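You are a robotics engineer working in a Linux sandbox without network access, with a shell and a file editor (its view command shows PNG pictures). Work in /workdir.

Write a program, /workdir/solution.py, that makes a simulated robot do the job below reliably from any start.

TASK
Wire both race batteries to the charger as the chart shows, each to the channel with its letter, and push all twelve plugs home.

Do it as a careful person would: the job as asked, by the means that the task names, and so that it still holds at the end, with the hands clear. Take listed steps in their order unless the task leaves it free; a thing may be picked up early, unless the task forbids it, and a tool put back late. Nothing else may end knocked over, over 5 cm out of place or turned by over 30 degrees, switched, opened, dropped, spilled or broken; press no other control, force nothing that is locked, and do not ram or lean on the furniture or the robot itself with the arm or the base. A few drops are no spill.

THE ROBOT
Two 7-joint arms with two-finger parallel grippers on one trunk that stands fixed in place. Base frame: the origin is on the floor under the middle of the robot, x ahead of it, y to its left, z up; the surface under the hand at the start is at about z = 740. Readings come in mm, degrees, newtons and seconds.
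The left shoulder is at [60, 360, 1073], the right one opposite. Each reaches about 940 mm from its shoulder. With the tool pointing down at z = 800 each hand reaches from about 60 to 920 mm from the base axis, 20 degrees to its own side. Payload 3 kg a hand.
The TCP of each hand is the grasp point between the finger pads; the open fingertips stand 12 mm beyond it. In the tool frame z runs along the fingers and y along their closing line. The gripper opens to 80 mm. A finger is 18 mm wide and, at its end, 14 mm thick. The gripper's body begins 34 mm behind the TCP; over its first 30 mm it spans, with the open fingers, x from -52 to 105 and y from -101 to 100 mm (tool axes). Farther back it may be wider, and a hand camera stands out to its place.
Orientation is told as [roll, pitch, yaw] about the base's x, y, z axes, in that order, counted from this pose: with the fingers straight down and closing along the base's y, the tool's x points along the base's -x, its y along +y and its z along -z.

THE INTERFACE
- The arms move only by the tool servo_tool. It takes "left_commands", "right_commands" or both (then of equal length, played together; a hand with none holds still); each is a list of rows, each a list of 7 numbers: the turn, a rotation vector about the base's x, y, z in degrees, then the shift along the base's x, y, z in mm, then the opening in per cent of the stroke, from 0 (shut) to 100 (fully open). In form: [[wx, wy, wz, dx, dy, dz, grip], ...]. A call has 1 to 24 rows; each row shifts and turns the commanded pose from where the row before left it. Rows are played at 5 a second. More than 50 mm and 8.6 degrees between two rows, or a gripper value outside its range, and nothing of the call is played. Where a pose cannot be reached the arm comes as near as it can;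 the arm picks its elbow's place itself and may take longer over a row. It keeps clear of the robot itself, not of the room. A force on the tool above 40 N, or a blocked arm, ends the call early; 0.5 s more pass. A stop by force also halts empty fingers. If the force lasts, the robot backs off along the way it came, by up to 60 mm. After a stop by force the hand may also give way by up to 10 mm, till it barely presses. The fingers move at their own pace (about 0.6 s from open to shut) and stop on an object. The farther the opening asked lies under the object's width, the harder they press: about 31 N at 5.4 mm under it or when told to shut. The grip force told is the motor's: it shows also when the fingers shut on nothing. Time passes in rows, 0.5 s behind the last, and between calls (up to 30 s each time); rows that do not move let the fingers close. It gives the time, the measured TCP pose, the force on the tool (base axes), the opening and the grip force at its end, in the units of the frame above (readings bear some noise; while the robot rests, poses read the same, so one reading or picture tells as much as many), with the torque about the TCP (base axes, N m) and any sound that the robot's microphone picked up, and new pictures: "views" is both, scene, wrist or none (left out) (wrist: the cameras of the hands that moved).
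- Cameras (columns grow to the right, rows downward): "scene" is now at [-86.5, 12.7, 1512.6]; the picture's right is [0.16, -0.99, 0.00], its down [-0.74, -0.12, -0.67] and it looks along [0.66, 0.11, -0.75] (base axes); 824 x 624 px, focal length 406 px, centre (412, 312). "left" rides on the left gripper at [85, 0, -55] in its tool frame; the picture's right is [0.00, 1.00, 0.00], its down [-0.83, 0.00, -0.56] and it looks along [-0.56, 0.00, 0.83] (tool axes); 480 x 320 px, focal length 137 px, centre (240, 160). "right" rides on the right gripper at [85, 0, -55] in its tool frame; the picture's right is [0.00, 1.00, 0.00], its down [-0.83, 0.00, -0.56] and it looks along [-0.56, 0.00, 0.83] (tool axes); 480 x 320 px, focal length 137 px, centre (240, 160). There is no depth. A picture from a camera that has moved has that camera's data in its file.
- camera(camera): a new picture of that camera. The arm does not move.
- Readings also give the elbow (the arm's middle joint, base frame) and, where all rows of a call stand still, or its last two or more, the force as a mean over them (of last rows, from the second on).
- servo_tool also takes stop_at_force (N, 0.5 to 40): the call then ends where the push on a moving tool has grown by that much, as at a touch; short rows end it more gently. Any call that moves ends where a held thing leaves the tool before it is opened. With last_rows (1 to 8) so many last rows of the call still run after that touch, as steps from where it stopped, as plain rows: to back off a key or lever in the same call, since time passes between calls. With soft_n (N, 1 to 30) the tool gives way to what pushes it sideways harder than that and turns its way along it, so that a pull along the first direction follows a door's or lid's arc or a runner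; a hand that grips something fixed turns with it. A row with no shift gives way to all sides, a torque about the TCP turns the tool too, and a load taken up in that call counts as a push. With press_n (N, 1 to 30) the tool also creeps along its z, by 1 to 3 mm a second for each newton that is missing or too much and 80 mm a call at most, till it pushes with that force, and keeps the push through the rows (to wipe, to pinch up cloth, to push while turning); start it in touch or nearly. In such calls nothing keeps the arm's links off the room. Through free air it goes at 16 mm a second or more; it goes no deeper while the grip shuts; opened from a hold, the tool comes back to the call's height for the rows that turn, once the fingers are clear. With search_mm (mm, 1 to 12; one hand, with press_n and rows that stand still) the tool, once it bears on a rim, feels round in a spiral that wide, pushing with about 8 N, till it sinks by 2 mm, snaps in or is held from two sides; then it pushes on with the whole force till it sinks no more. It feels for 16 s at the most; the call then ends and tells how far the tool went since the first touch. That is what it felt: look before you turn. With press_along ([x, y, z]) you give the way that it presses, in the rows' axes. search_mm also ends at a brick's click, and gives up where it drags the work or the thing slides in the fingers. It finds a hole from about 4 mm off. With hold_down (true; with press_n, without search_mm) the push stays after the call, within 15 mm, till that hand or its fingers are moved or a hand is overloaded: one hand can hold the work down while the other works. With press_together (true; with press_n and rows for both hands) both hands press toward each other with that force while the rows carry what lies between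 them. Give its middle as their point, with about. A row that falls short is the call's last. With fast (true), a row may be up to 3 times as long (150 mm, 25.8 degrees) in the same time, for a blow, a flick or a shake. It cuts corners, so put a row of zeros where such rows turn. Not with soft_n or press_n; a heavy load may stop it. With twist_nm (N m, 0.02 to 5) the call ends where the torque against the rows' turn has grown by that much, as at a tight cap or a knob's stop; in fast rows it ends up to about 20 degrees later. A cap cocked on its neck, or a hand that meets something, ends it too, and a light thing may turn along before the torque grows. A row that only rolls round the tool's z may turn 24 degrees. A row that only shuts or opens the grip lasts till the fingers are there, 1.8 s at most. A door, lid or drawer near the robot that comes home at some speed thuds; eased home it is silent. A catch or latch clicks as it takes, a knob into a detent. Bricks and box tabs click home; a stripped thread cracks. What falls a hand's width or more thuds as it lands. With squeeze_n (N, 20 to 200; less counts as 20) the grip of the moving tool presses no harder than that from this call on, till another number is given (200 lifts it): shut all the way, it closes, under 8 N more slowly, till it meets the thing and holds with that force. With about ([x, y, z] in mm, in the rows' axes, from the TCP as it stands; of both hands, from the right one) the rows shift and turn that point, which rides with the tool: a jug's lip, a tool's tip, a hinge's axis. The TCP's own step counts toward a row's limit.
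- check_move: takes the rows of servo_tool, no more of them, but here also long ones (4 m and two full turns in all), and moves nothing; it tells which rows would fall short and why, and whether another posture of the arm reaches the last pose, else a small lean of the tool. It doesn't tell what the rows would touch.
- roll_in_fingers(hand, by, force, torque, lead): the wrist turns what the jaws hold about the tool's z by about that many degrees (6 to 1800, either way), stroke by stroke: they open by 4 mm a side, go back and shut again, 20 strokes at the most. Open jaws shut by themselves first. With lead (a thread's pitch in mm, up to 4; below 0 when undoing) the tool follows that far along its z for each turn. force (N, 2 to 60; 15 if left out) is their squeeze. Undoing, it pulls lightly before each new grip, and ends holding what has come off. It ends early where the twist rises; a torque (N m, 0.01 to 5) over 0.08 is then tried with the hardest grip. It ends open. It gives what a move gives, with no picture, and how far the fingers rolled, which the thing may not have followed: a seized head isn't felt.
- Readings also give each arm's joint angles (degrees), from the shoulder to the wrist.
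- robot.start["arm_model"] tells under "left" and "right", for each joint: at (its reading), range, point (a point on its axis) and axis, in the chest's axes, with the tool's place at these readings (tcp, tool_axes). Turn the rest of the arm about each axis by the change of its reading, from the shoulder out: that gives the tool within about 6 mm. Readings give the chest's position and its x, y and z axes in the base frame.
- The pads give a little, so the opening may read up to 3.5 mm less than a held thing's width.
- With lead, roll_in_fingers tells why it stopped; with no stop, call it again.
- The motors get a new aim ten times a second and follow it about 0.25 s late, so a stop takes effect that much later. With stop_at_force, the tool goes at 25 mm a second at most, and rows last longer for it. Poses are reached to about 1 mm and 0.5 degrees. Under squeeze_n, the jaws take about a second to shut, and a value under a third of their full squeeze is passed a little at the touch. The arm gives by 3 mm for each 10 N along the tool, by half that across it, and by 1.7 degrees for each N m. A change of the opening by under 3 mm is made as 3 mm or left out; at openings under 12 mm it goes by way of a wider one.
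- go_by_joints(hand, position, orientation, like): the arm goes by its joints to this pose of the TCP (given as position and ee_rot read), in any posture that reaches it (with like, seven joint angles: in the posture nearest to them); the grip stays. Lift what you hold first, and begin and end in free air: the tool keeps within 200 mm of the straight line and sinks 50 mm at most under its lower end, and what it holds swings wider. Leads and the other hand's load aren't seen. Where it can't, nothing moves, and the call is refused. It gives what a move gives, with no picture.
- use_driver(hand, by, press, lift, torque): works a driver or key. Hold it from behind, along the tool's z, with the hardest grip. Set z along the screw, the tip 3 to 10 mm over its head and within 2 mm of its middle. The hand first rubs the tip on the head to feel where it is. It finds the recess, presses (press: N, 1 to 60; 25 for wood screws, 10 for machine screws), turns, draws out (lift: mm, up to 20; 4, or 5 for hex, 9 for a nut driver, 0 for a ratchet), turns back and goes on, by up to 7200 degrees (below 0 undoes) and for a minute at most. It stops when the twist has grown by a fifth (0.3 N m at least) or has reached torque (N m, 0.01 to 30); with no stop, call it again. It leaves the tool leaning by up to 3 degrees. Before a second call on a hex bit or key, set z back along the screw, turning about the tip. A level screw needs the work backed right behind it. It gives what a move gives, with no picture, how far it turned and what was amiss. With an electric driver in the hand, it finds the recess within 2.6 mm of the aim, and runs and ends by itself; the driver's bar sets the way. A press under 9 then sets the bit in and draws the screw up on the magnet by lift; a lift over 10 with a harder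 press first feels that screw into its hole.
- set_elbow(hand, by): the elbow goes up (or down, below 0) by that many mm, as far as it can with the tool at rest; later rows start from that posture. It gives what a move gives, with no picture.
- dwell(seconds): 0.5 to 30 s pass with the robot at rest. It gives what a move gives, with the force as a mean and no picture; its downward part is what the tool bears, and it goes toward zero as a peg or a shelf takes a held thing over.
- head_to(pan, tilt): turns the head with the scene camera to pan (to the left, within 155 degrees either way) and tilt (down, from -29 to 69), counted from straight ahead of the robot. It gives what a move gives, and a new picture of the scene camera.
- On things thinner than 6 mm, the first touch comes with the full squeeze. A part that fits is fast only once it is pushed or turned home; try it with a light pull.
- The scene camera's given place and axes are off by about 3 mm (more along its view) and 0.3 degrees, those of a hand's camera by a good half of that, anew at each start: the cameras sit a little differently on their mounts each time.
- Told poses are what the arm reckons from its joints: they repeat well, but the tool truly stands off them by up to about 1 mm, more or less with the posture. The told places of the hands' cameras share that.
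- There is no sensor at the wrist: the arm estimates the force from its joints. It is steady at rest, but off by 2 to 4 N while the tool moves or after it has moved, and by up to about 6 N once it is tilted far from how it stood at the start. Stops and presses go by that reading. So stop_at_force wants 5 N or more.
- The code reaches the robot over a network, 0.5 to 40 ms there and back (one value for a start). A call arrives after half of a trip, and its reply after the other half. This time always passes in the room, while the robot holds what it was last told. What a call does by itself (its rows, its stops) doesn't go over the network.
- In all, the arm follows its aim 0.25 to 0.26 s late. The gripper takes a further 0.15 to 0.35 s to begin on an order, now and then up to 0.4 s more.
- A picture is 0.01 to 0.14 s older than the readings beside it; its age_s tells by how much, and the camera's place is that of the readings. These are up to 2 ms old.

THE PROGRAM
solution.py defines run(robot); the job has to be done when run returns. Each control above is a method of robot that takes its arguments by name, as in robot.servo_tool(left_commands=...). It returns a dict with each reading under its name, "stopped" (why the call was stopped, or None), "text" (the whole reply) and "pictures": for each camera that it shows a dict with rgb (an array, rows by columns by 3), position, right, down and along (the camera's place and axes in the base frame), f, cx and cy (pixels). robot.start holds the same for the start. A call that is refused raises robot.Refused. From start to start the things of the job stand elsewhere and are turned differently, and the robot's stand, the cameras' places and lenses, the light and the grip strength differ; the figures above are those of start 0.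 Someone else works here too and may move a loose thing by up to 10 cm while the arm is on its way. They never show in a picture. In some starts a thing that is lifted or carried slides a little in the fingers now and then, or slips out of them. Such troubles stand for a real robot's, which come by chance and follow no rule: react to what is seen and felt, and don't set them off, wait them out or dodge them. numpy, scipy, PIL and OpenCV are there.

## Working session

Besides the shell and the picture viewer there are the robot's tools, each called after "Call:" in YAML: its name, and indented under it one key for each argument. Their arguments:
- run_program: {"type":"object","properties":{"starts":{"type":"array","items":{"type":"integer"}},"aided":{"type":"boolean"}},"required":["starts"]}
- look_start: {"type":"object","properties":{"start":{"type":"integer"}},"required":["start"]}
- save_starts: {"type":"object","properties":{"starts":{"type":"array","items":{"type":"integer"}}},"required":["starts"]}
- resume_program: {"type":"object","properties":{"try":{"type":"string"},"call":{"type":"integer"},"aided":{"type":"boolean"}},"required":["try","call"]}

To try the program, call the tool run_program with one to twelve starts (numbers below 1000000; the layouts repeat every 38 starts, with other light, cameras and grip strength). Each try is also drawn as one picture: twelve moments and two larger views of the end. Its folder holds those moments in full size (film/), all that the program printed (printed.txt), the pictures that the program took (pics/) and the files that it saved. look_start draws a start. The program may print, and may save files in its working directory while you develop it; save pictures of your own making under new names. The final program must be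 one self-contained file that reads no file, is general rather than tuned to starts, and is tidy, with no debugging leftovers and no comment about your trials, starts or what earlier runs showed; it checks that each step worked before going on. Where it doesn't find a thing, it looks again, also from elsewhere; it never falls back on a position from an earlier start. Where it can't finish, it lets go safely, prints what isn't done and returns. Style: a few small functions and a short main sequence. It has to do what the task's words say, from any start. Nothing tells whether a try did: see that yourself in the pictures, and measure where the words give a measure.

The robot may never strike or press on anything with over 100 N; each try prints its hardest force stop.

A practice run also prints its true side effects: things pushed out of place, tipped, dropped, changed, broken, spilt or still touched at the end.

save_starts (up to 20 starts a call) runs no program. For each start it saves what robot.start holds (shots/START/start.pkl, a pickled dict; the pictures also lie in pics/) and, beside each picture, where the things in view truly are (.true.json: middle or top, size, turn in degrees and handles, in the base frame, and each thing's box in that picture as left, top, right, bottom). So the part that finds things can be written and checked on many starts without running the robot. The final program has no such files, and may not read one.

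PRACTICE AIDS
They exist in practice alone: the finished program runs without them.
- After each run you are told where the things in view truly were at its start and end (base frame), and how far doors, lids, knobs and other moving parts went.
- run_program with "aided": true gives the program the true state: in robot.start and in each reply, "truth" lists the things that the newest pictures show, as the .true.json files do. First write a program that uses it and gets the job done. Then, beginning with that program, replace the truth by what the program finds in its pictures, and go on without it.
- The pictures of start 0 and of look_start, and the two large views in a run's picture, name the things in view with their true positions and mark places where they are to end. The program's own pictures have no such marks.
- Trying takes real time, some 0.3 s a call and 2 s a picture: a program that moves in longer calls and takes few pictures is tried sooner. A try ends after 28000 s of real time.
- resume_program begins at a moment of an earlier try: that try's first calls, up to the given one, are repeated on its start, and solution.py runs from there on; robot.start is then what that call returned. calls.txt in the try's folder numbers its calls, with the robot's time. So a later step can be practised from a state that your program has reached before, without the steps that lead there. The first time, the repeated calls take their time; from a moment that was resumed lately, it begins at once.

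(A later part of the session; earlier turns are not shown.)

Call:
run_program:
  starts: [18,19,20,22,23,24,28,29,33,34,35,37]
  aided: true

```text
start 18: the program ran to its end; ended at 1417 s after 1137 calls; force stops 0; side effects: duo balance lead b x on the floor; duo balance lead b y on the floor; picture: runs/039_start18/film.png
truly, at the start (base frame, mm): red lead middle [664.0, 362.0, 752.0]; red plug middle [643.0, 268.0, 754.0], turned -180.0 degrees; red plug middle [685.0, 268.0, 754.0], turned -180.0 degrees; white lead middle [762.0, 362.0, 752.0]; white plug middle [741.0, 271.0, 754.0], turned -180.0 degrees; white plug middle [783.0, 271.0, 754.0], turned -180.0 degrees; black lead middle [860.0, 362.0, 752.0]; black plug middle [839.0, 268.0, 754.0], turned -180.0 degrees; black plug middle [881.0, 268.0, 754.0], turned -180.0 degrees; black lead middle [665.0, -255.0, 752.0]; black plug middle [643.0, -161.0, 754.0], turned 0.0 degrees; black plug middle [685.0, -161.0, 754.0], turned 0.0 degrees; red lead middle [763.0, -255.0, 752.0]; red plug middle [741.0, -161.0, 754.0], turned 0.0 degrees; red plug middle [783.0, -161.0, 754.0], turned 0.0 degrees; white lead middle [860.0, -254.0, 752.0]
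truly, at the end (base frame, mm): red lead middle [668.0, 361.0, 752.0]; red plug middle [654.0, 268.0, 754.0], turned -174.0 degrees; red plug middle [696.0, 268.0, 754.0], turned -175.0 degrees; white lead middle [678.0, 96.0, 790.0]; white plug middle [791.0, 82.0, 781.0], turned -91.0 degrees; white plug middle [687.0, 118.0, 787.0], turned -1.0 degrees; black lead middle [713.0, 52.0, 789.0]; black plug middle [794.0, 114.0, 781.0], turned -89.0 degrees; black plug middle [687.0, 85.0, 784.0], turned -1.0 degrees; black lead middle [673.0, -258.0, 752.0]; black plug middle [650.0, -162.0, 754.0], turned 0.0 degrees; black plug middle [700.0, -168.0, 754.0], turned 0.0 degrees; red lead middle [679.0, 20.0, 794.0]; red plug middle [794.0, 26.0, 781.0], turned -89.0 degrees; red plug middle [687.0, -15.0, 784.0], turned -179.0 degrees; white lead middle [434.0, -397.0, 18.0]
-0 e(0 -1 1)
   unreachable right hand would fall short: row 4, 5 (row 4: the arm is stretched; short by 4.0 mm and 0.0 degrees; no clear 
   unreachable right hand would fall short: row 7 (row 7: the arm is stretched; short by 64.0 mm and 0.0 degrees; no clear po
black plug of channel B: the hand has no room at the socket
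follow 1393.9 4 [ 0.3 -0.6  0. ] -0.3
  see#122 1393.9 
  see#123 1400.0 b 0.76 (-124 -216 5) h91 p0 e(1 -2 1) | b 0.79 (-75 -222 5) h91 p-0 e(0 -1 1)
   unreachable right hand would fall short: row 5 (row 5: the arm is stretched; short by 86.0 mm and 0.0 degrees; no clear po
   unreachable right hand would fall short: row 7 (row 7: the arm is stretched; short by 86.0 mm and 0.0 degrees; no clear po
black plug of channel B: the hand has no room at the socket
follow 1411.8 3 [-0.  -0.2  0. ] -0.3
  see#124 1411.8 
not home: red plug of channel A; red plug of battery A; black plug of channel B; white plug of channel B; black plug of battery B; white plug of battery B

start 19: the program ran to its end; ended at 1828 s after 1443 calls; force stops 1, the hardest at 40 N; side effects: none; picture: runs/039_start19/film.png
truly, at the start (base frame, mm): red lead middle [597.0, 282.0, 752.0]; red plug middle [576.0, 188.0, 754.0], turned 180.0 degrees; red plug middle [618.0, 188.0, 754.0], turned 180.0 degrees; white lead middle [695.0, 281.0, 752.0]; white plug middle [674.0, 191.0, 754.0], turned 180.0 degrees; white plug middle [716.0, 190.0, 754.0], turned 180.0 degrees; black lead middle [793.0, 281.0, 752.0]; black plug middle [772.0, 187.0, 754.0], turned 180.0 degrees; black plug middle [814.0, 187.0, 754.0], turned 180.0 degrees; black lead middle [595.0, -335.0, 752.0]; black plug middle [574.0, -241.0, 754.0], turned 0.0 degrees; black plug middle [616.0, -241.0, 754.0], turned 0.0 degrees; red lead middle [693.0, -335.0, 752.0]; red plug middle [672.0, -241.0, 754.0], turned 0.0 degrees; red plug middle [714.0, -242.0, 754.0], turned 0.0 degrees; white lead middle [791.0, -335.0, 752.0]
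truly, at the end (base frame, mm): red lead middle [641.0, 82.0, 778.0]; red plug middle [695.0, 154.0, 761.0], turned -49.0 degrees; red plug middle [737.0, 62.0, 781.0], turned -91.0 degrees; white lead middle [620.0, 17.0, 789.0]; white plug middle [733.0, -1.0, 781.0], turned -93.0 degrees; white plug middle [630.0, 37.0, 787.0], turned -3.0 degrees; black lead middle [648.0, -27.0, 788.0]; black plug middle [737.0, 30.0, 781.0], turned -91.0 degrees; black plug middle [629.0, 5.0, 784.0], turned -1.0 degrees; black lead middle [625.0, -131.0, 801.0]; black plug middle [734.0, -90.0, 781.0], turned -90.0 degrees; black plug middle [625.0, -159.0, 784.0], turned 180.0 degrees; red lead middle [618.0, -59.0, 796.0]; red plug middle [735.0, -58.0, 781.0], turned -91.0 degrees; red plug middle [627.0, -95.0, 784.0], turned -179.0 degrees; white lead middle [617.0, -111.0, 789.0]
 the fingers do not hold the plug squarely (gap 13.2 mm)
follow 1715.8 1 [ 0.  -0.2  0. ] 0.0
  see#101 1715.8 
  see#102 1720.4 r 1.09 (-42 179 6) h94 p0 e(-0 -3 -4)
plan ('A', 'A', 'red') (15, False, 0.0, 0, 0.0) [-86.  96.  25.] 89 False
  see#103 1730.6 r 0.60 (-41 180 10) h99 p24 e(1 -2 1)
red plug of battery A: the fingers do not hold the plug squarely (gap 13.6 mm)
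follow 1750.6 1 [ 0.  -0.2  0. ] 0.0
  see#104 1750.6 
  see#105 1755.2 r 0.99 (-42 179 6) h93 p0 e(0 -3 -4)
plan ('A', 'A', 'red') (0, False, 0, 0, 0) [-40. 210.   6.] 41 True
  see#106 1765.7 r 0.60 (-41 180 10) h99 p25 e(1 -1 1)
  see#107 1790.5 r 1.15 (-43 194 6) h74 p0 e(-1 -2 -5)
   unreachable left hand would fall short: row 7 (row 7: joint 2, 5, 7 at its end (1 is at the shoulder); short by 62.0 mm an
plan ('A', 'A', 'red') (0, False, -8, 0, 0) [-20. 190.   6.] 22 True
  see#108 1802.1 r 0.57 (-42 196 11) h79 p27 e(0 -1 1)
follow 1823.1 1 [-0.1 -0.   0. ] 0.0
  see#109 1823.1 
not home: red plug of battery A

start 20: the program ran to its end; ended at 1153 s after 953 calls; force stops 0; side effects: none; picture: runs/039_start20/film.png
truly, at the start (base frame, mm): red lead middle [648.0, 290.0, 752.0]; red plug middle [628.0, 196.0, 754.0], turned -179.0 degrees; red plug middle [670.0, 196.0, 754.0], turned -179.0 degrees; white lead middle [746.0, 291.0, 752.0]; white plug middle [726.0, 200.0, 754.0], turned -179.0 degrees; white plug middle [768.0, 200.0, 754.0], turned -179.0 degrees; black lead middle [844.0, 292.0, 752.0]; black plug middle [824.0, 198.0, 754.0], turned -179.0 degrees; black plug middle [866.0, 198.0, 754.0], turned -179.0 degrees; black lead middle [655.0, -327.0, 752.0]; black plug middle [633.0, -233.0, 754.0], turned 1.0 degrees; black plug middle [675.0, -233.0, 754.0], turned 1.0 degrees; red lead middle [753.0, -326.0, 752.0]; red plug middle [731.0, -232.0, 754.0], turned 1.0 degrees; red plug middle [773.0, -232.0, 754.0], turned 1.0 degrees; white lead middle [851.0, -324.0, 752.0]
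truly, at the end (base frame, mm): red lead middle [659.0, 60.0, 790.0]; red plug middle [774.0, 74.0, 781.0], turned -90.0 degrees; red plug middle [667.0, 78.0, 784.0], turned 0.0 degrees; white lead middle [658.0, 25.0, 790.0]; white plug middle [772.0, 10.0, 781.0], turned -90.0 degrees; white plug middle [667.0, 46.0, 787.0], turned -1.0 degrees; black lead middle [692.0, -20.0, 788.0]; black plug middle [774.0, 42.0, 781.0], turned -89.0 degrees; black plug middle [667.0, 14.0, 784.0], turned -1.0 degrees; black lead middle [667.0, -123.0, 801.0]; black plug middle [667.0, -151.0, 784.0], turned -179.0 degrees; red lead middle [659.0, -47.0, 801.0]; red plug middle [775.0, -46.0, 781.0], turned -90.0 degrees; red plug middle [667.0, -87.0, 784.0], turned -177.0 degrees; white lead middle [659.0, -104.0, 789.0]; white plug middle [772.0, -110.0, 781.0], turned -90.0 degrees
.1  5.6] [ 1.2 -0.2  4.4] 
     step [0.7 0.1 4.8] [ 0.6 -1.3  8.3] 
     step [ 0.6 -0.3  4.4] [-0.3 -1.8 10.7] 
     step [ 0.7 -0.3  3.4] [-0.9 -2.2 13.5] 
     step [ 0.7 -0.1 -0.2] [ 0.2 -0.2  8.3] 
   peck 1120.1 (0, 0) touch 9.2 easy 9.6 depth 14.2 force 8
   pushed 1120.1 True [ 0.7 -0.1 -0.2] 11.3
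     step [ 0.9 -0.3 -0.6] [-0.8 -1.3 10.2] 
     step [ 1.  -0.3 -0.7] [-1.9 -3.7 15.4] 
     step [ 0.9 -0.4 -0.7] [ 0.8 -1.5 17. ] 
     step [ 0.9 -0.4 -0.8] [-0.2 -2.  20.6] 
     step [ 0.9 -0.4 -0.8] [-0.7 -1.7 22.7] 
   bottom 14.2 14.8 23
   regrip 1123.6 14.8 23
     step [ 0.5 -0.2  0.6] [ 1.2 -0.9  2.5] 
     step [ 0.6 -0.3  0.5] [-0.6 -2.8 12.5] 
     step [ 0.7 -0.3  0.5] [-0.9 -2.5 13.9] 
     step [ 0.8 -0.3  0.4] [-1.7 -2.5 16.8] 
     step [ 0.8 -0.4  0.4] [-3.1 -3.  21.6] 
     step [ 0.9 -0.3  0.3] [-2.8 -3.5 23.3] 
     step [ 1.  -0.3  0.1] [-4.  -5.1 28.4] 
   bottom 13.4 13.9 28 False
follow 1148.1 0 [0. 0. 0.] 0.0
  see#65 1148.1 
all twelve plugs are home

start 22: the program ran to its end; ended at 1121 s after 937 calls; force stops 0; side effects: none; picture: runs/039_start22/film.png
truly, at the start (base frame, mm): red lead middle [601.0, 293.0, 752.0]; red plug middle [581.0, 200.0, 754.0], turned -180.0 degrees; red plug middle [623.0, 200.0, 754.0], turned -180.0 degrees; white lead middle [699.0, 294.0, 752.0]; white plug middle [679.0, 203.0, 754.0], turned -180.0 degrees; white plug middle [721.0, 203.0, 754.0], turned -180.0 degrees; black lead middle [797.0, 294.0, 752.0]; black plug middle [777.0, 201.0, 754.0], turned -180.0 degrees; black plug middle [819.0, 201.0, 754.0], turned -180.0 degrees; black lead middle [605.0, -323.0, 752.0]; black plug middle [583.0, -229.0, 754.0], turned 0.0 degrees; black plug middle [625.0, -229.0, 754.0], turned 0.0 degrees; red lead middle [703.0, -322.0, 752.0]; red plug middle [681.0, -229.0, 754.0], turned 0.0 degrees; red plug middle [723.0, -229.0, 754.0], turned 0.0 degrees; white lead middle [800.0, -322.0, 752.0]
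truly, at the end (base frame, mm): red lead middle [618.0, 64.0, 789.0]; red plug middle [734.0, 76.0, 781.0], turned -90.0 degrees; red plug middle [626.0, 81.0, 784.0], turned 1.0 degrees; white lead middle [617.0, 28.0, 789.0]; white plug middle [731.0, 12.0, 781.0], turned -91.0 degrees; white plug middle [627.0, 49.0, 787.0], turned -1.0 degrees; black lead middle [651.0, -17.0, 788.0]; black plug middle [734.0, 44.0, 781.0], turned -90.0 degrees; black plug middle [626.0, 17.0, 784.0], turned 1.0 degrees; black lead middle [626.0, -120.0, 800.0]; black plug middle [626.0, -148.0, 784.0], turned 180.0 degrees; red lead middle [617.0, -46.0, 797.0]; red plug middle [734.0, -44.0, 781.0], turned -90.0 degrees; red plug middle [626.0, -84.0, 784.0], turned -178.0 degrees; white lead middle [618.0, -101.0, 789.0]; white plug middle [731.0, -108.0, 781.0], turned -90.0 degrees
 6.5] [-1.2  1.8  3.2] 
     step [-0.5  0.3  5.9] [-1.1  0.9  5.9] 
     step [-0.5  0.3  5.4] [-1.6  1.7  5.3] 
     step [-0.4  0.5  4.4] [-3.   0.4 10. ] 
     step [-0.4  0.3  3.5] [-0.9  2.1  6.6] 
     step [-0.3  0.4  0.2] [-0.7  1.3  7.1] 
   peck 1087.9 (0, 0) touch 8.1 easy 9.6 depth 13.8 force 7
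   pushed 1087.9 True [-0.3  0.4  0.2] 10.8
     step [-0.3  0.4  0.1] [-1.4  1.4 10.3] 
     step [-0.3  0.3  0.1] [-2.5 -0.2 13. ] 
     step [-0.3  0.3  0. ] [-4.5 -2.6 21.1] 
     step [-0.2  0.3  0. ] [-3.6 -1.1 21.2] 
     step [-0.2  0.2 -0.1] [-4.4 -0.4 24.2] 
   bottom 13.8 14.1 24
   regrip 1091.6 14.1 24
     step [-0.4  0.2  1.1] [-1.4 -0.1  5.1] 
     step [-0.4  0.1  0.9] [-2.2 -0.1  9.2] 
     step [-0.4  0.1  0.9] [-3.4 -1.8 15. ] 
     step [-0.3 -0.   0.8] [-4.7 -2.1 20.4] 
     step [-0.4 -0.   0.8] [-3.5 -1.9 23.1] 
     step [-0.4 -0.   0.8] [-2.7 -1.9 25.1] 
   bottom 12.9 13.2 25 False
follow 1115.9 0 [0. 0. 0.] 0.0
  see#59 1115.9 
all twelve plugs are home

start 23: the program ran to its end; ended at 1122 s after 950 calls; force stops 0; side effects: none; picture: runs/039_start23/film.png
truly, at the start (base frame, mm): red lead middle [660.0, 310.0, 752.0]; red plug middle [638.0, 217.0, 754.0], turned 179.0 degrees; red plug middle [680.0, 216.0, 754.0], turned 179.0 degrees; white lead middle [758.0, 309.0, 752.0]; white plug middle [736.0, 219.0, 754.0], turned 179.0 degrees; white plug middle [778.0, 218.0, 754.0], turned 179.0 degrees; black lead middle [856.0, 308.0, 752.0]; black plug middle [834.0, 215.0, 754.0], turned 179.0 degrees; black plug middle [876.0, 214.0, 754.0], turned 179.0 degrees; black lead middle [654.0, -306.0, 752.0]; black plug middle [634.0, -212.0, 754.0], turned -1.0 degrees; black plug middle [676.0, -213.0, 754.0], turned -1.0 degrees; red lead middle [752.0, -307.0, 752.0]; red plug middle [732.0, -213.0, 754.0], turned -1.0 degrees; red plug middle [774.0, -214.0, 754.0], turned -1.0 degrees; white lead middle [850.0, -308.0, 752.0]
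truly, at the end (base frame, mm): red lead middle [675.0, 82.0, 789.0]; red plug middle [792.0, 91.0, 781.0], turned -92.0 degrees; red plug middle [684.0, 99.0, 784.0], turned -1.0 degrees; white lead middle [674.0, 46.0, 789.0]; white plug middle [787.0, 27.0, 781.0], turned -93.0 degrees; white plug middle [683.0, 67.0, 787.0], turned -4.0 degrees; black lead middle [708.0, 0.0, 788.0]; black plug middle [791.0, 58.0, 781.0], turned -91.0 degrees; black plug middle [682.0, 35.0, 784.0], turned -3.0 degrees; black lead middle [678.0, -103.0, 801.0]; black plug middle [787.0, -61.0, 781.0], turned -91.0 degrees; black plug middle [678.0, -130.0, 784.0], turned 179.0 degrees; red lead middle [672.0, -29.0, 796.0]; red plug middle [788.0, -29.0, 781.0], turned -92.0 degrees; red plug middle [680.0, -66.0, 784.0], turned 178.0 degrees; white lead middle [670.0, -81.0, 789.0]
 step [ 0.3 -0.6 10.8] [-0.7 -0.7  3.3] 
     step [ 0.3 -0.6 10.8] [-0.7 -0.4  4.6] 
     step [ 0.3 -0.6 10.3] [-2.6 -1.5  9.5] 
     step [ 0.3 -0.4  9.7] [-3.4 -1.4 12.5] 
     step [ 0.2 -0.7  9.1] [-3.7 -1.5 14.6] 
     step [ 0.2 -0.7  8.7] [-4.9 -2.2 17.2] 
     step [ 0.3 -0.6  8.2] [-6.  -2.3 19.3] 
     step [ 0.4 -0.5  7.8] [-6.5 -3.5 23.1] 
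     step [ 0.2 -0.3  5.7] [-3.3 -2.5 19. ] 
     step [ 0.2 -0.2  4. ] [-3.3 -1.4 19.4] 
   pushed 1093.5 True [ 0.2 -0.2  4. ] 11.1
     step [ 0.2 -0.3  4. ] [-3.7 -1.8 22.2] 
   bottom 10.0 10.0 22
   regrip 1094.2 10.0 22
     step [ 0.5 -0.2  4.9] [-2.3 -1.2  6.2] 
     step [ 0.5 -0.2  4.9] [-3.1 -1.3  8.2] 
     step [ 0.5 -0.2  4.8] [-4.7 -1.8 12.9] 
     step [ 0.5 -0.2  4.8] [-4.8 -1.4 14.8] 
     step [ 0.5 -0.3  4.8] [-6.1 -0.7 20.1] 
     step [ 0.5 -0.2  4.8] [-3.2 -0.7 20.7] 
     step [ 0.5 -0.2  4.8] [-4.7 -2.1 24.8] 
   bottom 9.0 9.2 25 False
follow 1117.7 0 [0. 0. 0.] 0.0
  see#61 1117.7 
all twelve plugs are home

start 24: the program ran to its end; ended at 1450 s after 1243 calls; force stops 0; side effects: none; picture: runs/039_start24/film.png
truly, at the start (base frame, mm): red lead middle [663.0, 345.0, 752.0]; red plug middle [641.0, 251.0, 754.0], turned 179.0 degrees; red plug middle [683.0, 251.0, 754.0], turned 179.0 degrees; white lead middle [761.0, 343.0, 752.0]; white plug middle [739.0, 253.0, 754.0], turned 179.0 degrees; white plug middle [781.0, 252.0, 754.0], turned 179.0 degrees; black lead middle [859.0, 341.0, 752.0]; black plug middle [837.0, 248.0, 754.0], turned 179.0 degrees; black plug middle [879.0, 247.0, 754.0], turned 179.0 degrees; black lead middle [653.0, -272.0, 752.0]; black plug middle [634.0, -178.0, 754.0], turned -1.0 degrees; black plug middle [676.0, -178.0, 754.0], turned -1.0 degrees; red lead middle [751.0, -273.0, 752.0]; red plug middle [731.0, -179.0, 754.0], turned -1.0 degrees; red plug middle [774.0, -180.0, 754.0], turned -1.0 degrees; white lead middle [849.0, -275.0, 752.0]
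truly, at the end (base frame, mm): red lead middle [679.0, 108.0, 789.0]; red plug middle [795.0, 121.0, 781.0], turned -89.0 degrees; red plug middle [688.0, 126.0, 784.0], turned -1.0 degrees; white lead middle [679.0, 74.0, 790.0]; white plug middle [792.0, 57.0, 781.0], turned -92.0 degrees; white plug middle [688.0, 94.0, 787.0], turned -3.0 degrees; black lead middle [716.0, 25.0, 791.0]; black plug middle [795.0, 89.0, 781.0], turned -89.0 degrees; black plug middle [688.0, 62.0, 784.0], turned -2.0 degrees; black lead middle [694.0, -62.0, 799.0]; black plug middle [796.0, -31.0, 781.0], turned -89.0 degrees; black plug middle [689.0, -102.0, 784.0], turned -145.0 degrees; red lead middle [701.0, -28.0, 797.0]; red plug middle [795.0, 1.0, 781.0], turned -89.0 degrees; red plug middle [689.0, -38.0, 787.0], turned -140.0 degrees; white lead middle [688.0, -48.0, 787.0]
 0.8 -0.1] [-8.8 -0.1  1.8] [ 4.1 -6.4 17.4]
   peck 1415.3 (0, 0) touch 5.8 easy 10.2 depth 14.3 force 9
   pushed 1415.3 True [ 0.3  0.8 -0.1] 11.2
     step [ 1.5  0.7 -0.1] [-11.7  -0.7   4. ] [ 2.6 -3.8 19.4]
     step [ 1.5  0.8 -0.1] [-10.3   0.5   0.5] [ 4.3 -5.5 17.8]
     step [ 1.6  0.8 -0.1] [-12.    0.    0.4] [ 5.2 -5.8 17.4]
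     step [ 1.7  0.8 -0.2] [-17.3  -0.6   1.2] [ 4.6 -5.5 17.3]
     step [ 2.4  0.9 -0.4] [-26.7  -0.8   6.2] [ 3.7 -2.2 20.6]
   bottom 14.3 16.4 27
   regrip 1418.9 16.4 27
     step [-1.1  0.8 -1.3] [-6.8  1.   1. ] [ 1.  -1.2 22.4]
     step [-1.1  0.9 -1.2] [-5.2  0.7  0.1] [ 5.  -5.2 18.1]
     step [-1.   0.9 -1.2] [-17.1  -2.7   2.4] [ 4.1 -3.  19.6]
     step [-0.9  0.9 -1.2] [-23.5  -3.6   5.6] [ 1.3 -0.4 22.3]
     step [-0.6  1.  -1.2] [-16.5  -2.7   0.4] [ 6.3 -5.1 17.3]
     step [-0.1  1.3 -1.2] [-25.8  -4.5   5.1] [ 6.3 -1.5 19.2]
   bottom 12.9 13.9 26 False
follow 1444.3 0 [0. 0. 0.] 0.0
  see#70 1444.3 
all twelve plugs are home

start 28: the program ran to its end; ended at 1065 s after 895 calls; force stops 0; side effects: none; picture: runs/039_start28/film.png
truly, at the start (base frame, mm): red lead middle [614.0, 247.0, 752.0]; red plug middle [593.0, 153.0, 754.0], turned 179.0 degrees; red plug middle [635.0, 153.0, 754.0], turned 179.0 degrees; white lead middle [713.0, 246.0, 752.0]; white plug middle [691.0, 155.0, 754.0], turned 179.0 degrees; white plug middle [733.0, 155.0, 754.0], turned 179.0 degrees; black lead middle [810.0, 244.0, 752.0]; black plug middle [789.0, 151.0, 754.0], turned 179.0 degrees; black plug middle [831.0, 150.0, 754.0], turned 179.0 degrees; black lead middle [608.0, -369.0, 752.0]; black plug middle [587.0, -276.0, 754.0], turned -1.0 degrees; black plug middle [629.0, -276.0, 754.0], turned -1.0 degrees; red lead middle [705.0, -371.0, 752.0]; red plug middle [685.0, -277.0, 754.0], turned -1.0 degrees; red plug middle [727.0, -277.0, 754.0], turned -1.0 degrees; white lead middle [803.0, -372.0, 752.0]
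truly, at the end (base frame, mm): red lead middle [622.0, 16.0, 789.0]; red plug middle [738.0, 28.0, 781.0], turned -90.0 degrees; red plug middle [631.0, 33.0, 784.0], turned 0.0 degrees; white lead middle [621.0, -19.0, 789.0]; white plug middle [734.0, -36.0, 781.0], turned -92.0 degrees; white plug middle [631.0, 1.0, 787.0], turned -1.0 degrees; black lead middle [656.0, -64.0, 788.0]; black plug middle [737.0, -4.0, 781.0], turned -90.0 degrees; black plug middle [630.0, -31.0, 784.0], turned -1.0 degrees; black lead middle [628.0, -166.0, 801.0]; black plug middle [629.0, -195.0, 784.0], turned -179.0 degrees; red lead middle [621.0, -96.0, 792.0]; red plug middle [737.0, -92.0, 781.0], turned -90.0 degrees; red plug middle [629.0, -131.0, 784.0], turned 178.0 degrees; white lead middle [621.0, -147.0, 789.0]; white plug middle [734.0, -156.0, 781.0], turned -91.0 degrees
 [0.3 0.2 8.2] [-2.6 -1.3  0.7] 
     step [0.4 0.1 7.2] [-2.6 -1.2  3.5] 
     step [0.2 0.2 6.2] [-3.8 -1.1  5. ] 
     step [0.1 0.2 5.7] [-1.1 -0.7  7.2] 
     step [0.3 0.2 4.7] [-2.2 -2.3 10.6] 
     step [0.3 0.2 1.3] [ 0.2 -0.3  3.2] 
   peck 1032.5 (0, 0) touch 8.3 easy 9.3 depth 12.7 force 3
   pushed 1032.5 True [0.3 0.2 1.3] 11.3
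     step [0.4 0.3 0.9] [-1.4 -1.3 10. ] 
     step [0.4 0.2 0.8] [-1.4 -2.3 13.2] 
     step [0.5 0.2 0.7] [-1.6 -2.4 16.2] 
     step [0.5 0.2 0.7] [-3.3 -4.1 21.8] 
     step [0.6 0.1 0.6] [-4.3 -2.7 24.4] 
   bottom 12.7 13.4 24
   regrip 1036.1 13.4 24
     step [0.7 0.4 2.2] [-1.8 -3.3  3.3] 
     step [0.7 0.3 2.1] [-2.3 -2.3  7.8] 
     step [0.8 0.3 2. ] [-3.7 -4.1 14.2] 
     step [0.7 0.2 2. ] [-1.7 -2.4 16.5] 
     step [0.7 0.2 1.9] [-2.1 -3.3 20.2] 
     step [0.7 0.2 1.8] [-2.7 -2.9 22. ] 
     step [0.9 0.3 1.7] [-4.9 -5.3 27.5] 
   bottom 11.8 12.3 28 False
follow 1060.3 0 [0. 0. 0.] 0.0
  see#57 1060.3 
all twelve plugs are home

start 29: the program ran to its end; ended at 1367 s after 1151 calls; force stops 0; side effects: none; picture: runs/039_start29/film.png
truly, at the start (base frame, mm): red lead middle [614.0, 203.0, 752.0]; red plug middle [593.0, 109.0, 754.0], turned 180.0 degrees; red plug middle [635.0, 109.0, 754.0], turned 180.0 degrees; white lead middle [712.0, 203.0, 752.0]; white plug middle [691.0, 112.0, 754.0], turned 180.0 degrees; white plug middle [733.0, 112.0, 754.0], turned 180.0 degrees; black lead middle [810.0, 203.0, 752.0]; black plug middle [789.0, 109.0, 754.0], turned 180.0 degrees; black plug middle [831.0, 109.0, 754.0], turned 180.0 degrees; black lead middle [613.0, -413.0, 752.0]; black plug middle [592.0, -320.0, 754.0], turned 0.0 degrees; black plug middle [634.0, -320.0, 754.0], turned 0.0 degrees; red lead middle [711.0, -414.0, 752.0]; red plug middle [690.0, -320.0, 754.0], turned 0.0 degrees; red plug middle [732.0, -320.0, 754.0], turned 0.0 degrees; white lead middle [808.0, -414.0, 752.0]
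truly, at the end (base frame, mm): red lead middle [631.0, -23.0, 790.0]; red plug middle [748.0, -10.0, 781.0], turned -90.0 degrees; red plug middle [641.0, -5.0, 784.0], turned -4.0 degrees; white lead middle [695.0, -82.0, 787.0]; white plug middle [696.0, -50.0, 755.0], turned -77.0 degrees; white plug middle [641.0, -37.0, 787.0], turned 0.0 degrees; black lead middle [665.0, -102.0, 789.0]; black plug middle [746.0, -42.0, 781.0], turned -90.0 degrees; black plug middle [640.0, -69.0, 784.0], turned 0.0 degrees; black lead middle [639.0, -205.0, 801.0]; black plug middle [747.0, -162.0, 781.0], turned -90.0 degrees; black plug middle [639.0, -234.0, 784.0], turned 180.0 degrees; red lead middle [632.0, -132.0, 797.0]; red plug middle [747.0, -130.0, 781.0], turned -90.0 degrees; red plug middle [639.0, -170.0, 784.0], turned 179.0 degrees; white lead middle [631.0, -186.0, 788.0]
low 1303.5 1 [ 0.5 -0.   0. ] -0.0
  see#75 1303.5 
  see#76 1309.7 
  see#77 1315.4 
  see#78 1321.6 
  see#79 1327.2 w 0.45 (-29 48 5) h-165 p-0 e(2 -3 -0)
   unreachable left hand would fall short: row 8 (row 8: the arm is stretched; short by 43.0 mm and 0.0 degrees; no clear pos
   unreachable left hand would fall short: row 8 (row 8: the arm is stretched; short by 43.0 mm and 0.0 degrees; no clear pos
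plan ('charger', 'A', 'white') (0, True, 0, -15, 0) [-40. 180.   6.] 195 True
  see#80 1333.4 w 0.08 (-29 51 9) h-170 p-6 e(2 1 3)
white plug of channel A: the plug is not where it was seen
follow 1340.0 1 [ 0.1 -0.3  0. ] -0.0
  see#81 1340.0 
  see#82 1346.2 
  see#83 1352.0 w 0.44 (-30 48 5) h11 p0 e(2 -2 -0)
   unreachable left hand would fall short: row 6 (row 6: the arm is stretched; short by 22.0 mm and 0.0 degrees; no clear pos
white plug of channel A: the hand has no room at the socket
follow 1361.5 1 [ 0.5 -0.2  0. ] -0.0
  see#84 1361.5 
not home: white plug of channel A

start 33: the program ran to its end; ended at 1335 s after 1092 calls; force stops 1, the hardest at 40 N; side effects: none; picture: runs/039_start33/film.png
truly, at the start (base frame, mm): red lead middle [595.0, 178.0, 752.0]; red plug middle [574.0, 85.0, 754.0], turned 180.0 degrees; red plug middle [616.0, 85.0, 754.0], turned 180.0 degrees; white lead middle [693.0, 178.0, 752.0]; white plug middle [672.0, 87.0, 754.0], turned 180.0 degrees; white plug middle [714.0, 87.0, 754.0], turned 180.0 degrees; black lead middle [791.0, 178.0, 752.0]; black plug middle [770.0, 84.0, 754.0], turned 180.0 degrees; black plug middle [812.0, 84.0, 754.0], turned 180.0 degrees; black lead middle [593.0, -438.0, 752.0]; black plug middle [572.0, -344.0, 754.0], turned 0.0 degrees; black plug middle [614.0, -344.0, 754.0], turned 0.0 degrees; red lead middle [691.0, -438.0, 752.0]; red plug middle [670.0, -345.0, 754.0], turned 0.0 degrees; red plug middle [712.0, -345.0, 754.0], turned 0.0 degrees; white lead middle [789.0, -438.0, 752.0]
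truly, at the end (base frame, mm): red lead middle [614.0, -52.0, 790.0]; red plug middle [731.0, -41.0, 781.0], turned -90.0 degrees; red plug middle [623.0, -35.0, 784.0], turned -3.0 degrees; white lead middle [607.0, -99.0, 810.0]; white plug middle [702.0, -82.0, 765.0], turned -132.0 degrees; white plug middle [623.0, -67.0, 787.0], turned -3.0 degrees; black lead middle [647.0, -133.0, 789.0]; black plug middle [727.0, -72.0, 781.0], turned -91.0 degrees; black plug middle [622.0, -99.0, 784.0], turned -2.0 degrees; black lead middle [621.0, -235.0, 801.0]; black plug middle [729.0, -193.0, 781.0], turned -90.0 degrees; black plug middle [620.0, -264.0, 784.0], turned 180.0 degrees; red lead middle [613.0, -164.0, 795.0]; red plug middle [729.0, -160.0, 781.0], turned -91.0 degrees; red plug middle [621.0, -200.0, 784.0], turned 179.0 degrees; white lead middle [612.0, -216.0, 789.0]
0 e(2 -2 -10) | w 0.89 (-138 -12 6) h-151 p-0 e(-54 -73 -32)
   unreachable left hand would fall short: row 4 (row 4: the arm is stretched; short by 43.0 mm and 0.0 degrees; no clear pos
   unreachable left hand would fall short: row 6 (row 6: the arm is stretched; short by 32.0 mm and 0.0 degrees; no clear pos
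white plug of channel A: the hand has no room at the socket
follow 1292.3 1 [ 0.3 -0.1  0. ] -0.0
  see#94 1292.3 
  see#95 1298.3 
  see#96 1304.1 
  see#97 1311.0 
  see#98 1316.5 
  see#99 1320.7 w 0.53 (-9 47 5) h11 p-0 e(-2 -3 -10) | w 0.91 (-137 -12 6) h-152 p-0 e(-54 -73 -32)
   unreachable left hand would fall short: row 4 (row 4: the arm is stretched; short by 32.0 mm and 0.0 degrees; no clear pos
   unreachable left hand would fall short: row 6 (row 6: the arm is stretched; short by 54.0 mm and 0.0 degrees; no clear pos
white plug of channel A: the hand has no room at the socket
follow 1330.1 1 [ 0.6 -0.1  0. ] -0.0
  see#100 1330.1 
not home: white plug of channel A

start 34: the program ran to its end; ended at 1460 s after 1189 calls; force stops 1, the hardest at 40 N; side effects: none; picture: runs/039_start34/film.png
truly, at the start (base frame, mm): red lead middle [608.0, 256.0, 752.0]; red plug middle [585.0, 163.0, 754.0], turned 179.0 degrees; red plug middle [627.0, 162.0, 754.0], turned 179.0 degrees; white lead middle [707.0, 254.0, 752.0]; white plug middle [683.0, 164.0, 754.0], turned 179.0 degrees; white plug middle [725.0, 163.0, 754.0], turned 179.0 degrees; black lead middle [804.0, 252.0, 752.0]; black plug middle [781.0, 158.0, 754.0], turned 179.0 degrees; black plug middle [823.0, 157.0, 754.0], turned 179.0 degrees; black lead middle [594.0, -360.0, 752.0]; black plug middle [575.0, -266.0, 754.0], turned -1.0 degrees; black plug middle [617.0, -267.0, 754.0], turned -1.0 degrees; red lead middle [692.0, -362.0, 752.0]; red plug middle [673.0, -268.0, 754.0], turned -1.0 degrees; red plug middle [715.0, -269.0, 754.0], turned -1.0 degrees; white lead middle [789.0, -364.0, 752.0]
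truly, at the end (base frame, mm): red lead middle [614.0, 18.0, 790.0]; red plug middle [615.0, 44.0, 784.0], turned 5.0 degrees; red plug middle [724.0, 37.0, 781.0], turned -91.0 degrees; white lead middle [607.0, -18.0, 802.0]; white plug middle [719.0, -27.0, 781.0], turned -93.0 degrees; white plug middle [615.0, 12.0, 787.0], turned -4.0 degrees; black lead middle [641.0, -55.0, 788.0]; black plug middle [723.0, 5.0, 781.0], turned -91.0 degrees; black plug middle [614.0, -20.0, 784.0], turned -3.0 degrees; black lead middle [611.0, -157.0, 802.0]; black plug middle [720.0, -115.0, 781.0], turned -91.0 degrees; black plug middle [610.0, -185.0, 784.0], turned 179.0 degrees; red lead middle [605.0, -82.0, 797.0]; red plug middle [721.0, -83.0, 781.0], turned -91.0 degrees; red plug middle [611.0, -121.0, 784.0], turned 180.0 degrees; white lead middle [602.0, -137.0, 790.0]
.2] 
     step [0.3 0.1 6.7] [ 4.1 -1.3  1.5] 
     step [0.2 0.3 5.7] [ 1.6 -0.7  4.4] 
     step [ 0.1 -0.1  4.8] [ 2.4 -0.4  8.8] 
     step [ 0.2 -0.1  4.4] [ 2.5 -2.  10.5] 
     step [0.1 0.1 4. ] [ 2.1 -1.8 12.7] 
     step [0.1 0.  3.5] [-0.1  0.2 16.2] 
     step [ 0.2  0.3 -0.7] [-1.5  0.5  9.6] 
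   peck 1429.5 (0, 0) touch 9.2 easy 9.6 depth 14.7 force 10
   pushed 1429.5 True [ 0.2  0.3 -0.7] 11.9
     step [ 0.3  0.3 -0.7] [-2.5 -1.1 13.8] 
     step [ 0.3  0.2 -0.7] [-0.7 -2.  17.9] 
     step [ 0.4  0.2 -0.7] [-5.2  1.5 22.3] 
   bottom 14.7 14.7 22
   regrip 1431.7 14.7 22
     step [-0.   1.   0.5] [-1.9 -0.8  5.3] 
     step [-0.   1.   0.5] [-2.3 -0.7  7.4] 
     step [0.1 1.  0.4] [-4.  -0.1 12.3] 
     step [0.1 1.  0.4] [-2.  -0.6 14.3] 
     step [0.1 1.  0.4] [-2.6 -1.2 16.9] 
     step [0.2 1.  0.4] [-3.9  0.2 21.8] 
     step [0.2 0.9 0.3] [-4.9  0.7 24.6] 
   bottom 13.4 13.7 25 False
follow 1455.0 0 [0. 0. 0.] 0.0
  see#86 1455.0 
all twelve plugs are home

start 35: the program ran to its end; ended at 1130 s after 946 calls; force stops 0; side effects: none; picture: runs/039_start35/film.png
truly, at the start (base frame, mm): red lead middle [609.0, 189.0, 752.0]; red plug middle [587.0, 95.0, 754.0], turned 179.0 degrees; red plug middle [629.0, 95.0, 754.0], turned 179.0 degrees; white lead middle [707.0, 188.0, 752.0]; white plug middle [685.0, 97.0, 754.0], turned 179.0 degrees; white plug middle [727.0, 97.0, 754.0], turned 179.0 degrees; black lead middle [805.0, 187.0, 752.0]; black plug middle [783.0, 93.0, 754.0], turned 179.0 degrees; black plug middle [825.0, 93.0, 754.0], turned 179.0 degrees; black lead middle [603.0, -428.0, 752.0]; black plug middle [583.0, -334.0, 754.0], turned -1.0 degrees; black plug middle [625.0, -334.0, 754.0], turned -1.0 degrees; red lead middle [701.0, -429.0, 752.0]; red plug middle [681.0, -335.0, 754.0], turned -1.0 degrees; red plug middle [723.0, -335.0, 754.0], turned -1.0 degrees; white lead middle [799.0, -430.0, 752.0]
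truly, at the end (base frame, mm): red lead middle [631.0, -38.0, 792.0]; red plug middle [747.0, -31.0, 781.0], turned -92.0 degrees; red plug middle [640.0, -22.0, 783.0], turned -2.0 degrees; white lead middle [646.0, -40.0, 774.0]; white plug middle [727.0, -99.0, 761.0], turned -109.0 degrees; white plug middle [728.0, 28.0, 758.0], turned -65.0 degrees; black lead middle [663.0, -121.0, 788.0]; black plug middle [745.0, -63.0, 781.0], turned -92.0 degrees; black plug middle [637.0, -86.0, 784.0], turned -3.0 degrees; black lead middle [632.0, -223.0, 802.0]; black plug middle [742.0, -183.0, 781.0], turned -92.0 degrees; black plug middle [631.0, -251.0, 784.0], turned 179.0 degrees; red lead middle [628.0, -147.0, 796.0]; red plug middle [743.0, -151.0, 781.0], turned -92.0 degrees; red plug middle [634.0, -187.0, 784.0], turned 178.0 degrees; white lead middle [625.0, -203.0, 789.0]
2 -0.3  7.2] [-3.3  1.3 15.2] 
     step [ 0.3 -0.3  6.4] [-4.5  2.5 17.4] 
     step [ 0.4 -0.2  5.9] [-4.8  2.4 19.9] 
     step [ 0.1 -0.   5.5] [-3.6  2.9 21.8] 
     step [ 0.1 -0.   5.4] [-3.2  2.5 21.9] 
     step [ 0.1 -0.1  1.4] [-0.9  1.6 15.3] 
   peck 1098.8 (0, 0) touch 3.0 easy 6.0 depth 12.6 force 15
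   pushed 1098.8 True [ 0.1 -0.1  1.4] 10.9
     step [ 0.1 -0.1  1.4] [-2.3  2.4 18.7] 
     step [ 0.1 -0.1  1.4] [-3.   2.8 21.3] 
     step [ 0.2 -0.   1.4] [-3.   3.1 23.1] 
   bottom 12.6 12.6 23
   regrip 1101.0 12.6 23
     step [ 0.2 -0.1  2.6] [-1.3  1.1  4.9] 
     step [ 0.3 -0.1  2.3] [-2.5  1.7  8.2] 
     step [ 0.4 -0.1  2.3] [-4.   2.8 14. ] 
     step [ 0.4 -0.1  2.2] [-4.   2.7 15.6] 
     step [ 0.5 -0.   2.2] [-5.   3.5 18.4] 
     step [ 0.5 -0.   2.2] [-4.2  4.8 23.6] 
     step [ 0.5 -0.   2.2] [-4.7  4.9 25.5] 
   bottom 11.4 11.8 26 False
follow 1124.8 2 [0.3 0.1 0. ] -0.2
  see#65 1124.8 
not home: white plug of channel A; white plug of battery A

start 37: the program ran to its end; ended at 1509 s after 1115 calls; force stops 52, the hardest at 59 N; side effects: none; picture: runs/039_start37/film.png
truly, at the start (base frame, mm): red lead middle [658.0, 317.0, 752.0]; red plug middle [638.0, 224.0, 754.0], turned -180.0 degrees; red plug middle [680.0, 224.0, 754.0], turned -180.0 degrees; white lead middle [756.0, 318.0, 752.0]; white plug middle [736.0, 227.0, 754.0], turned -180.0 degrees; white plug middle [778.0, 228.0, 754.0], turned -180.0 degrees; black lead middle [854.0, 319.0, 752.0]; black plug middle [834.0, 225.0, 754.0], turned -180.0 degrees; black plug middle [876.0, 225.0, 754.0], turned -180.0 degrees; black lead middle [663.0, -299.0, 752.0]; black plug middle [641.0, -205.0, 754.0], turned 0.0 degrees; black plug middle [683.0, -205.0, 754.0], turned 0.0 degrees; red lead middle [761.0, -298.0, 752.0]; red plug middle [739.0, -205.0, 754.0], turned 0.0 degrees; red plug middle [781.0, -204.0, 754.0], turned 0.0 degrees; white lead middle [859.0, -297.0, 752.0]
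truly, at the end (base frame, mm): red lead middle [689.0, 258.0, 765.0]; red plug middle [771.0, 302.0, 759.0], turned -5.0 degrees; red plug middle [706.0, 363.0, 756.0], turned -24.0 degrees; white lead middle [750.0, 248.0, 774.0]; white plug middle [804.0, 170.0, 760.0], turned -159.0 degrees; white plug middle [840.0, 286.0, 755.0], turned -82.0 degrees; black lead middle [751.0, 152.0, 781.0]; black plug middle [816.0, 212.0, 781.0], turned -105.0 degrees; black plug middle [709.0, 187.0, 784.0], turned -2.0 degrees; black lead middle [689.0, -154.0, 752.0]; black plug middle [673.0, -60.0, 754.0], turned -4.0 degrees; black plug middle [715.0, -61.0, 754.0], turned -4.0 degrees; red lead middle [798.0, -222.0, 751.0]; red plug middle [764.0, -143.0, 754.0], turned 2.0 degrees; red plug middle [799.0, -118.0, 754.0], turned 7.0 degrees; white lead middle [884.0, -159.0, 752.0]
! left 1485.4 heard None row 5 (left hand): the force on the tool passed its limit at 40 N (the rea [815.7  76.8 839.3] [-2.1 -0.3 -1.2]
black plug of channel B: the left hand was stopped on its way
follow 1489.1 0 [0. 0. 0.] 0.0
  see#139 1489.1 
  ! left 1491.0 heard None row 5 (left hand): the force on the tool passed its limit at 40 N (the rea [816.   76.9 839.4] [-1.7 -1.8 -1.3]
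black plug of channel B: the left hand was stopped on its way
follow 1494.7 0 [0. 0. 0.] 0.0
  see#140 1494.7 
  ! left 1496.6 heard None row 5 (left hand): the force on the tool passed its limit at 40 N (the rea [816.5  77.1 839.1] [-1.8  1.3 -0.1]
black plug of channel B: the left hand was stopped on its way
follow 1504.2 0 [0. 0. 0.] 0.0
  see#141 1504.2 
not home: red plug of channel A; white plug of channel A; red plug of battery A; white plug of battery A; red plug of channel B; black plug of channel B; white plug of channel B; red plug of battery B; black plug of battery B; white plug of battery B
```

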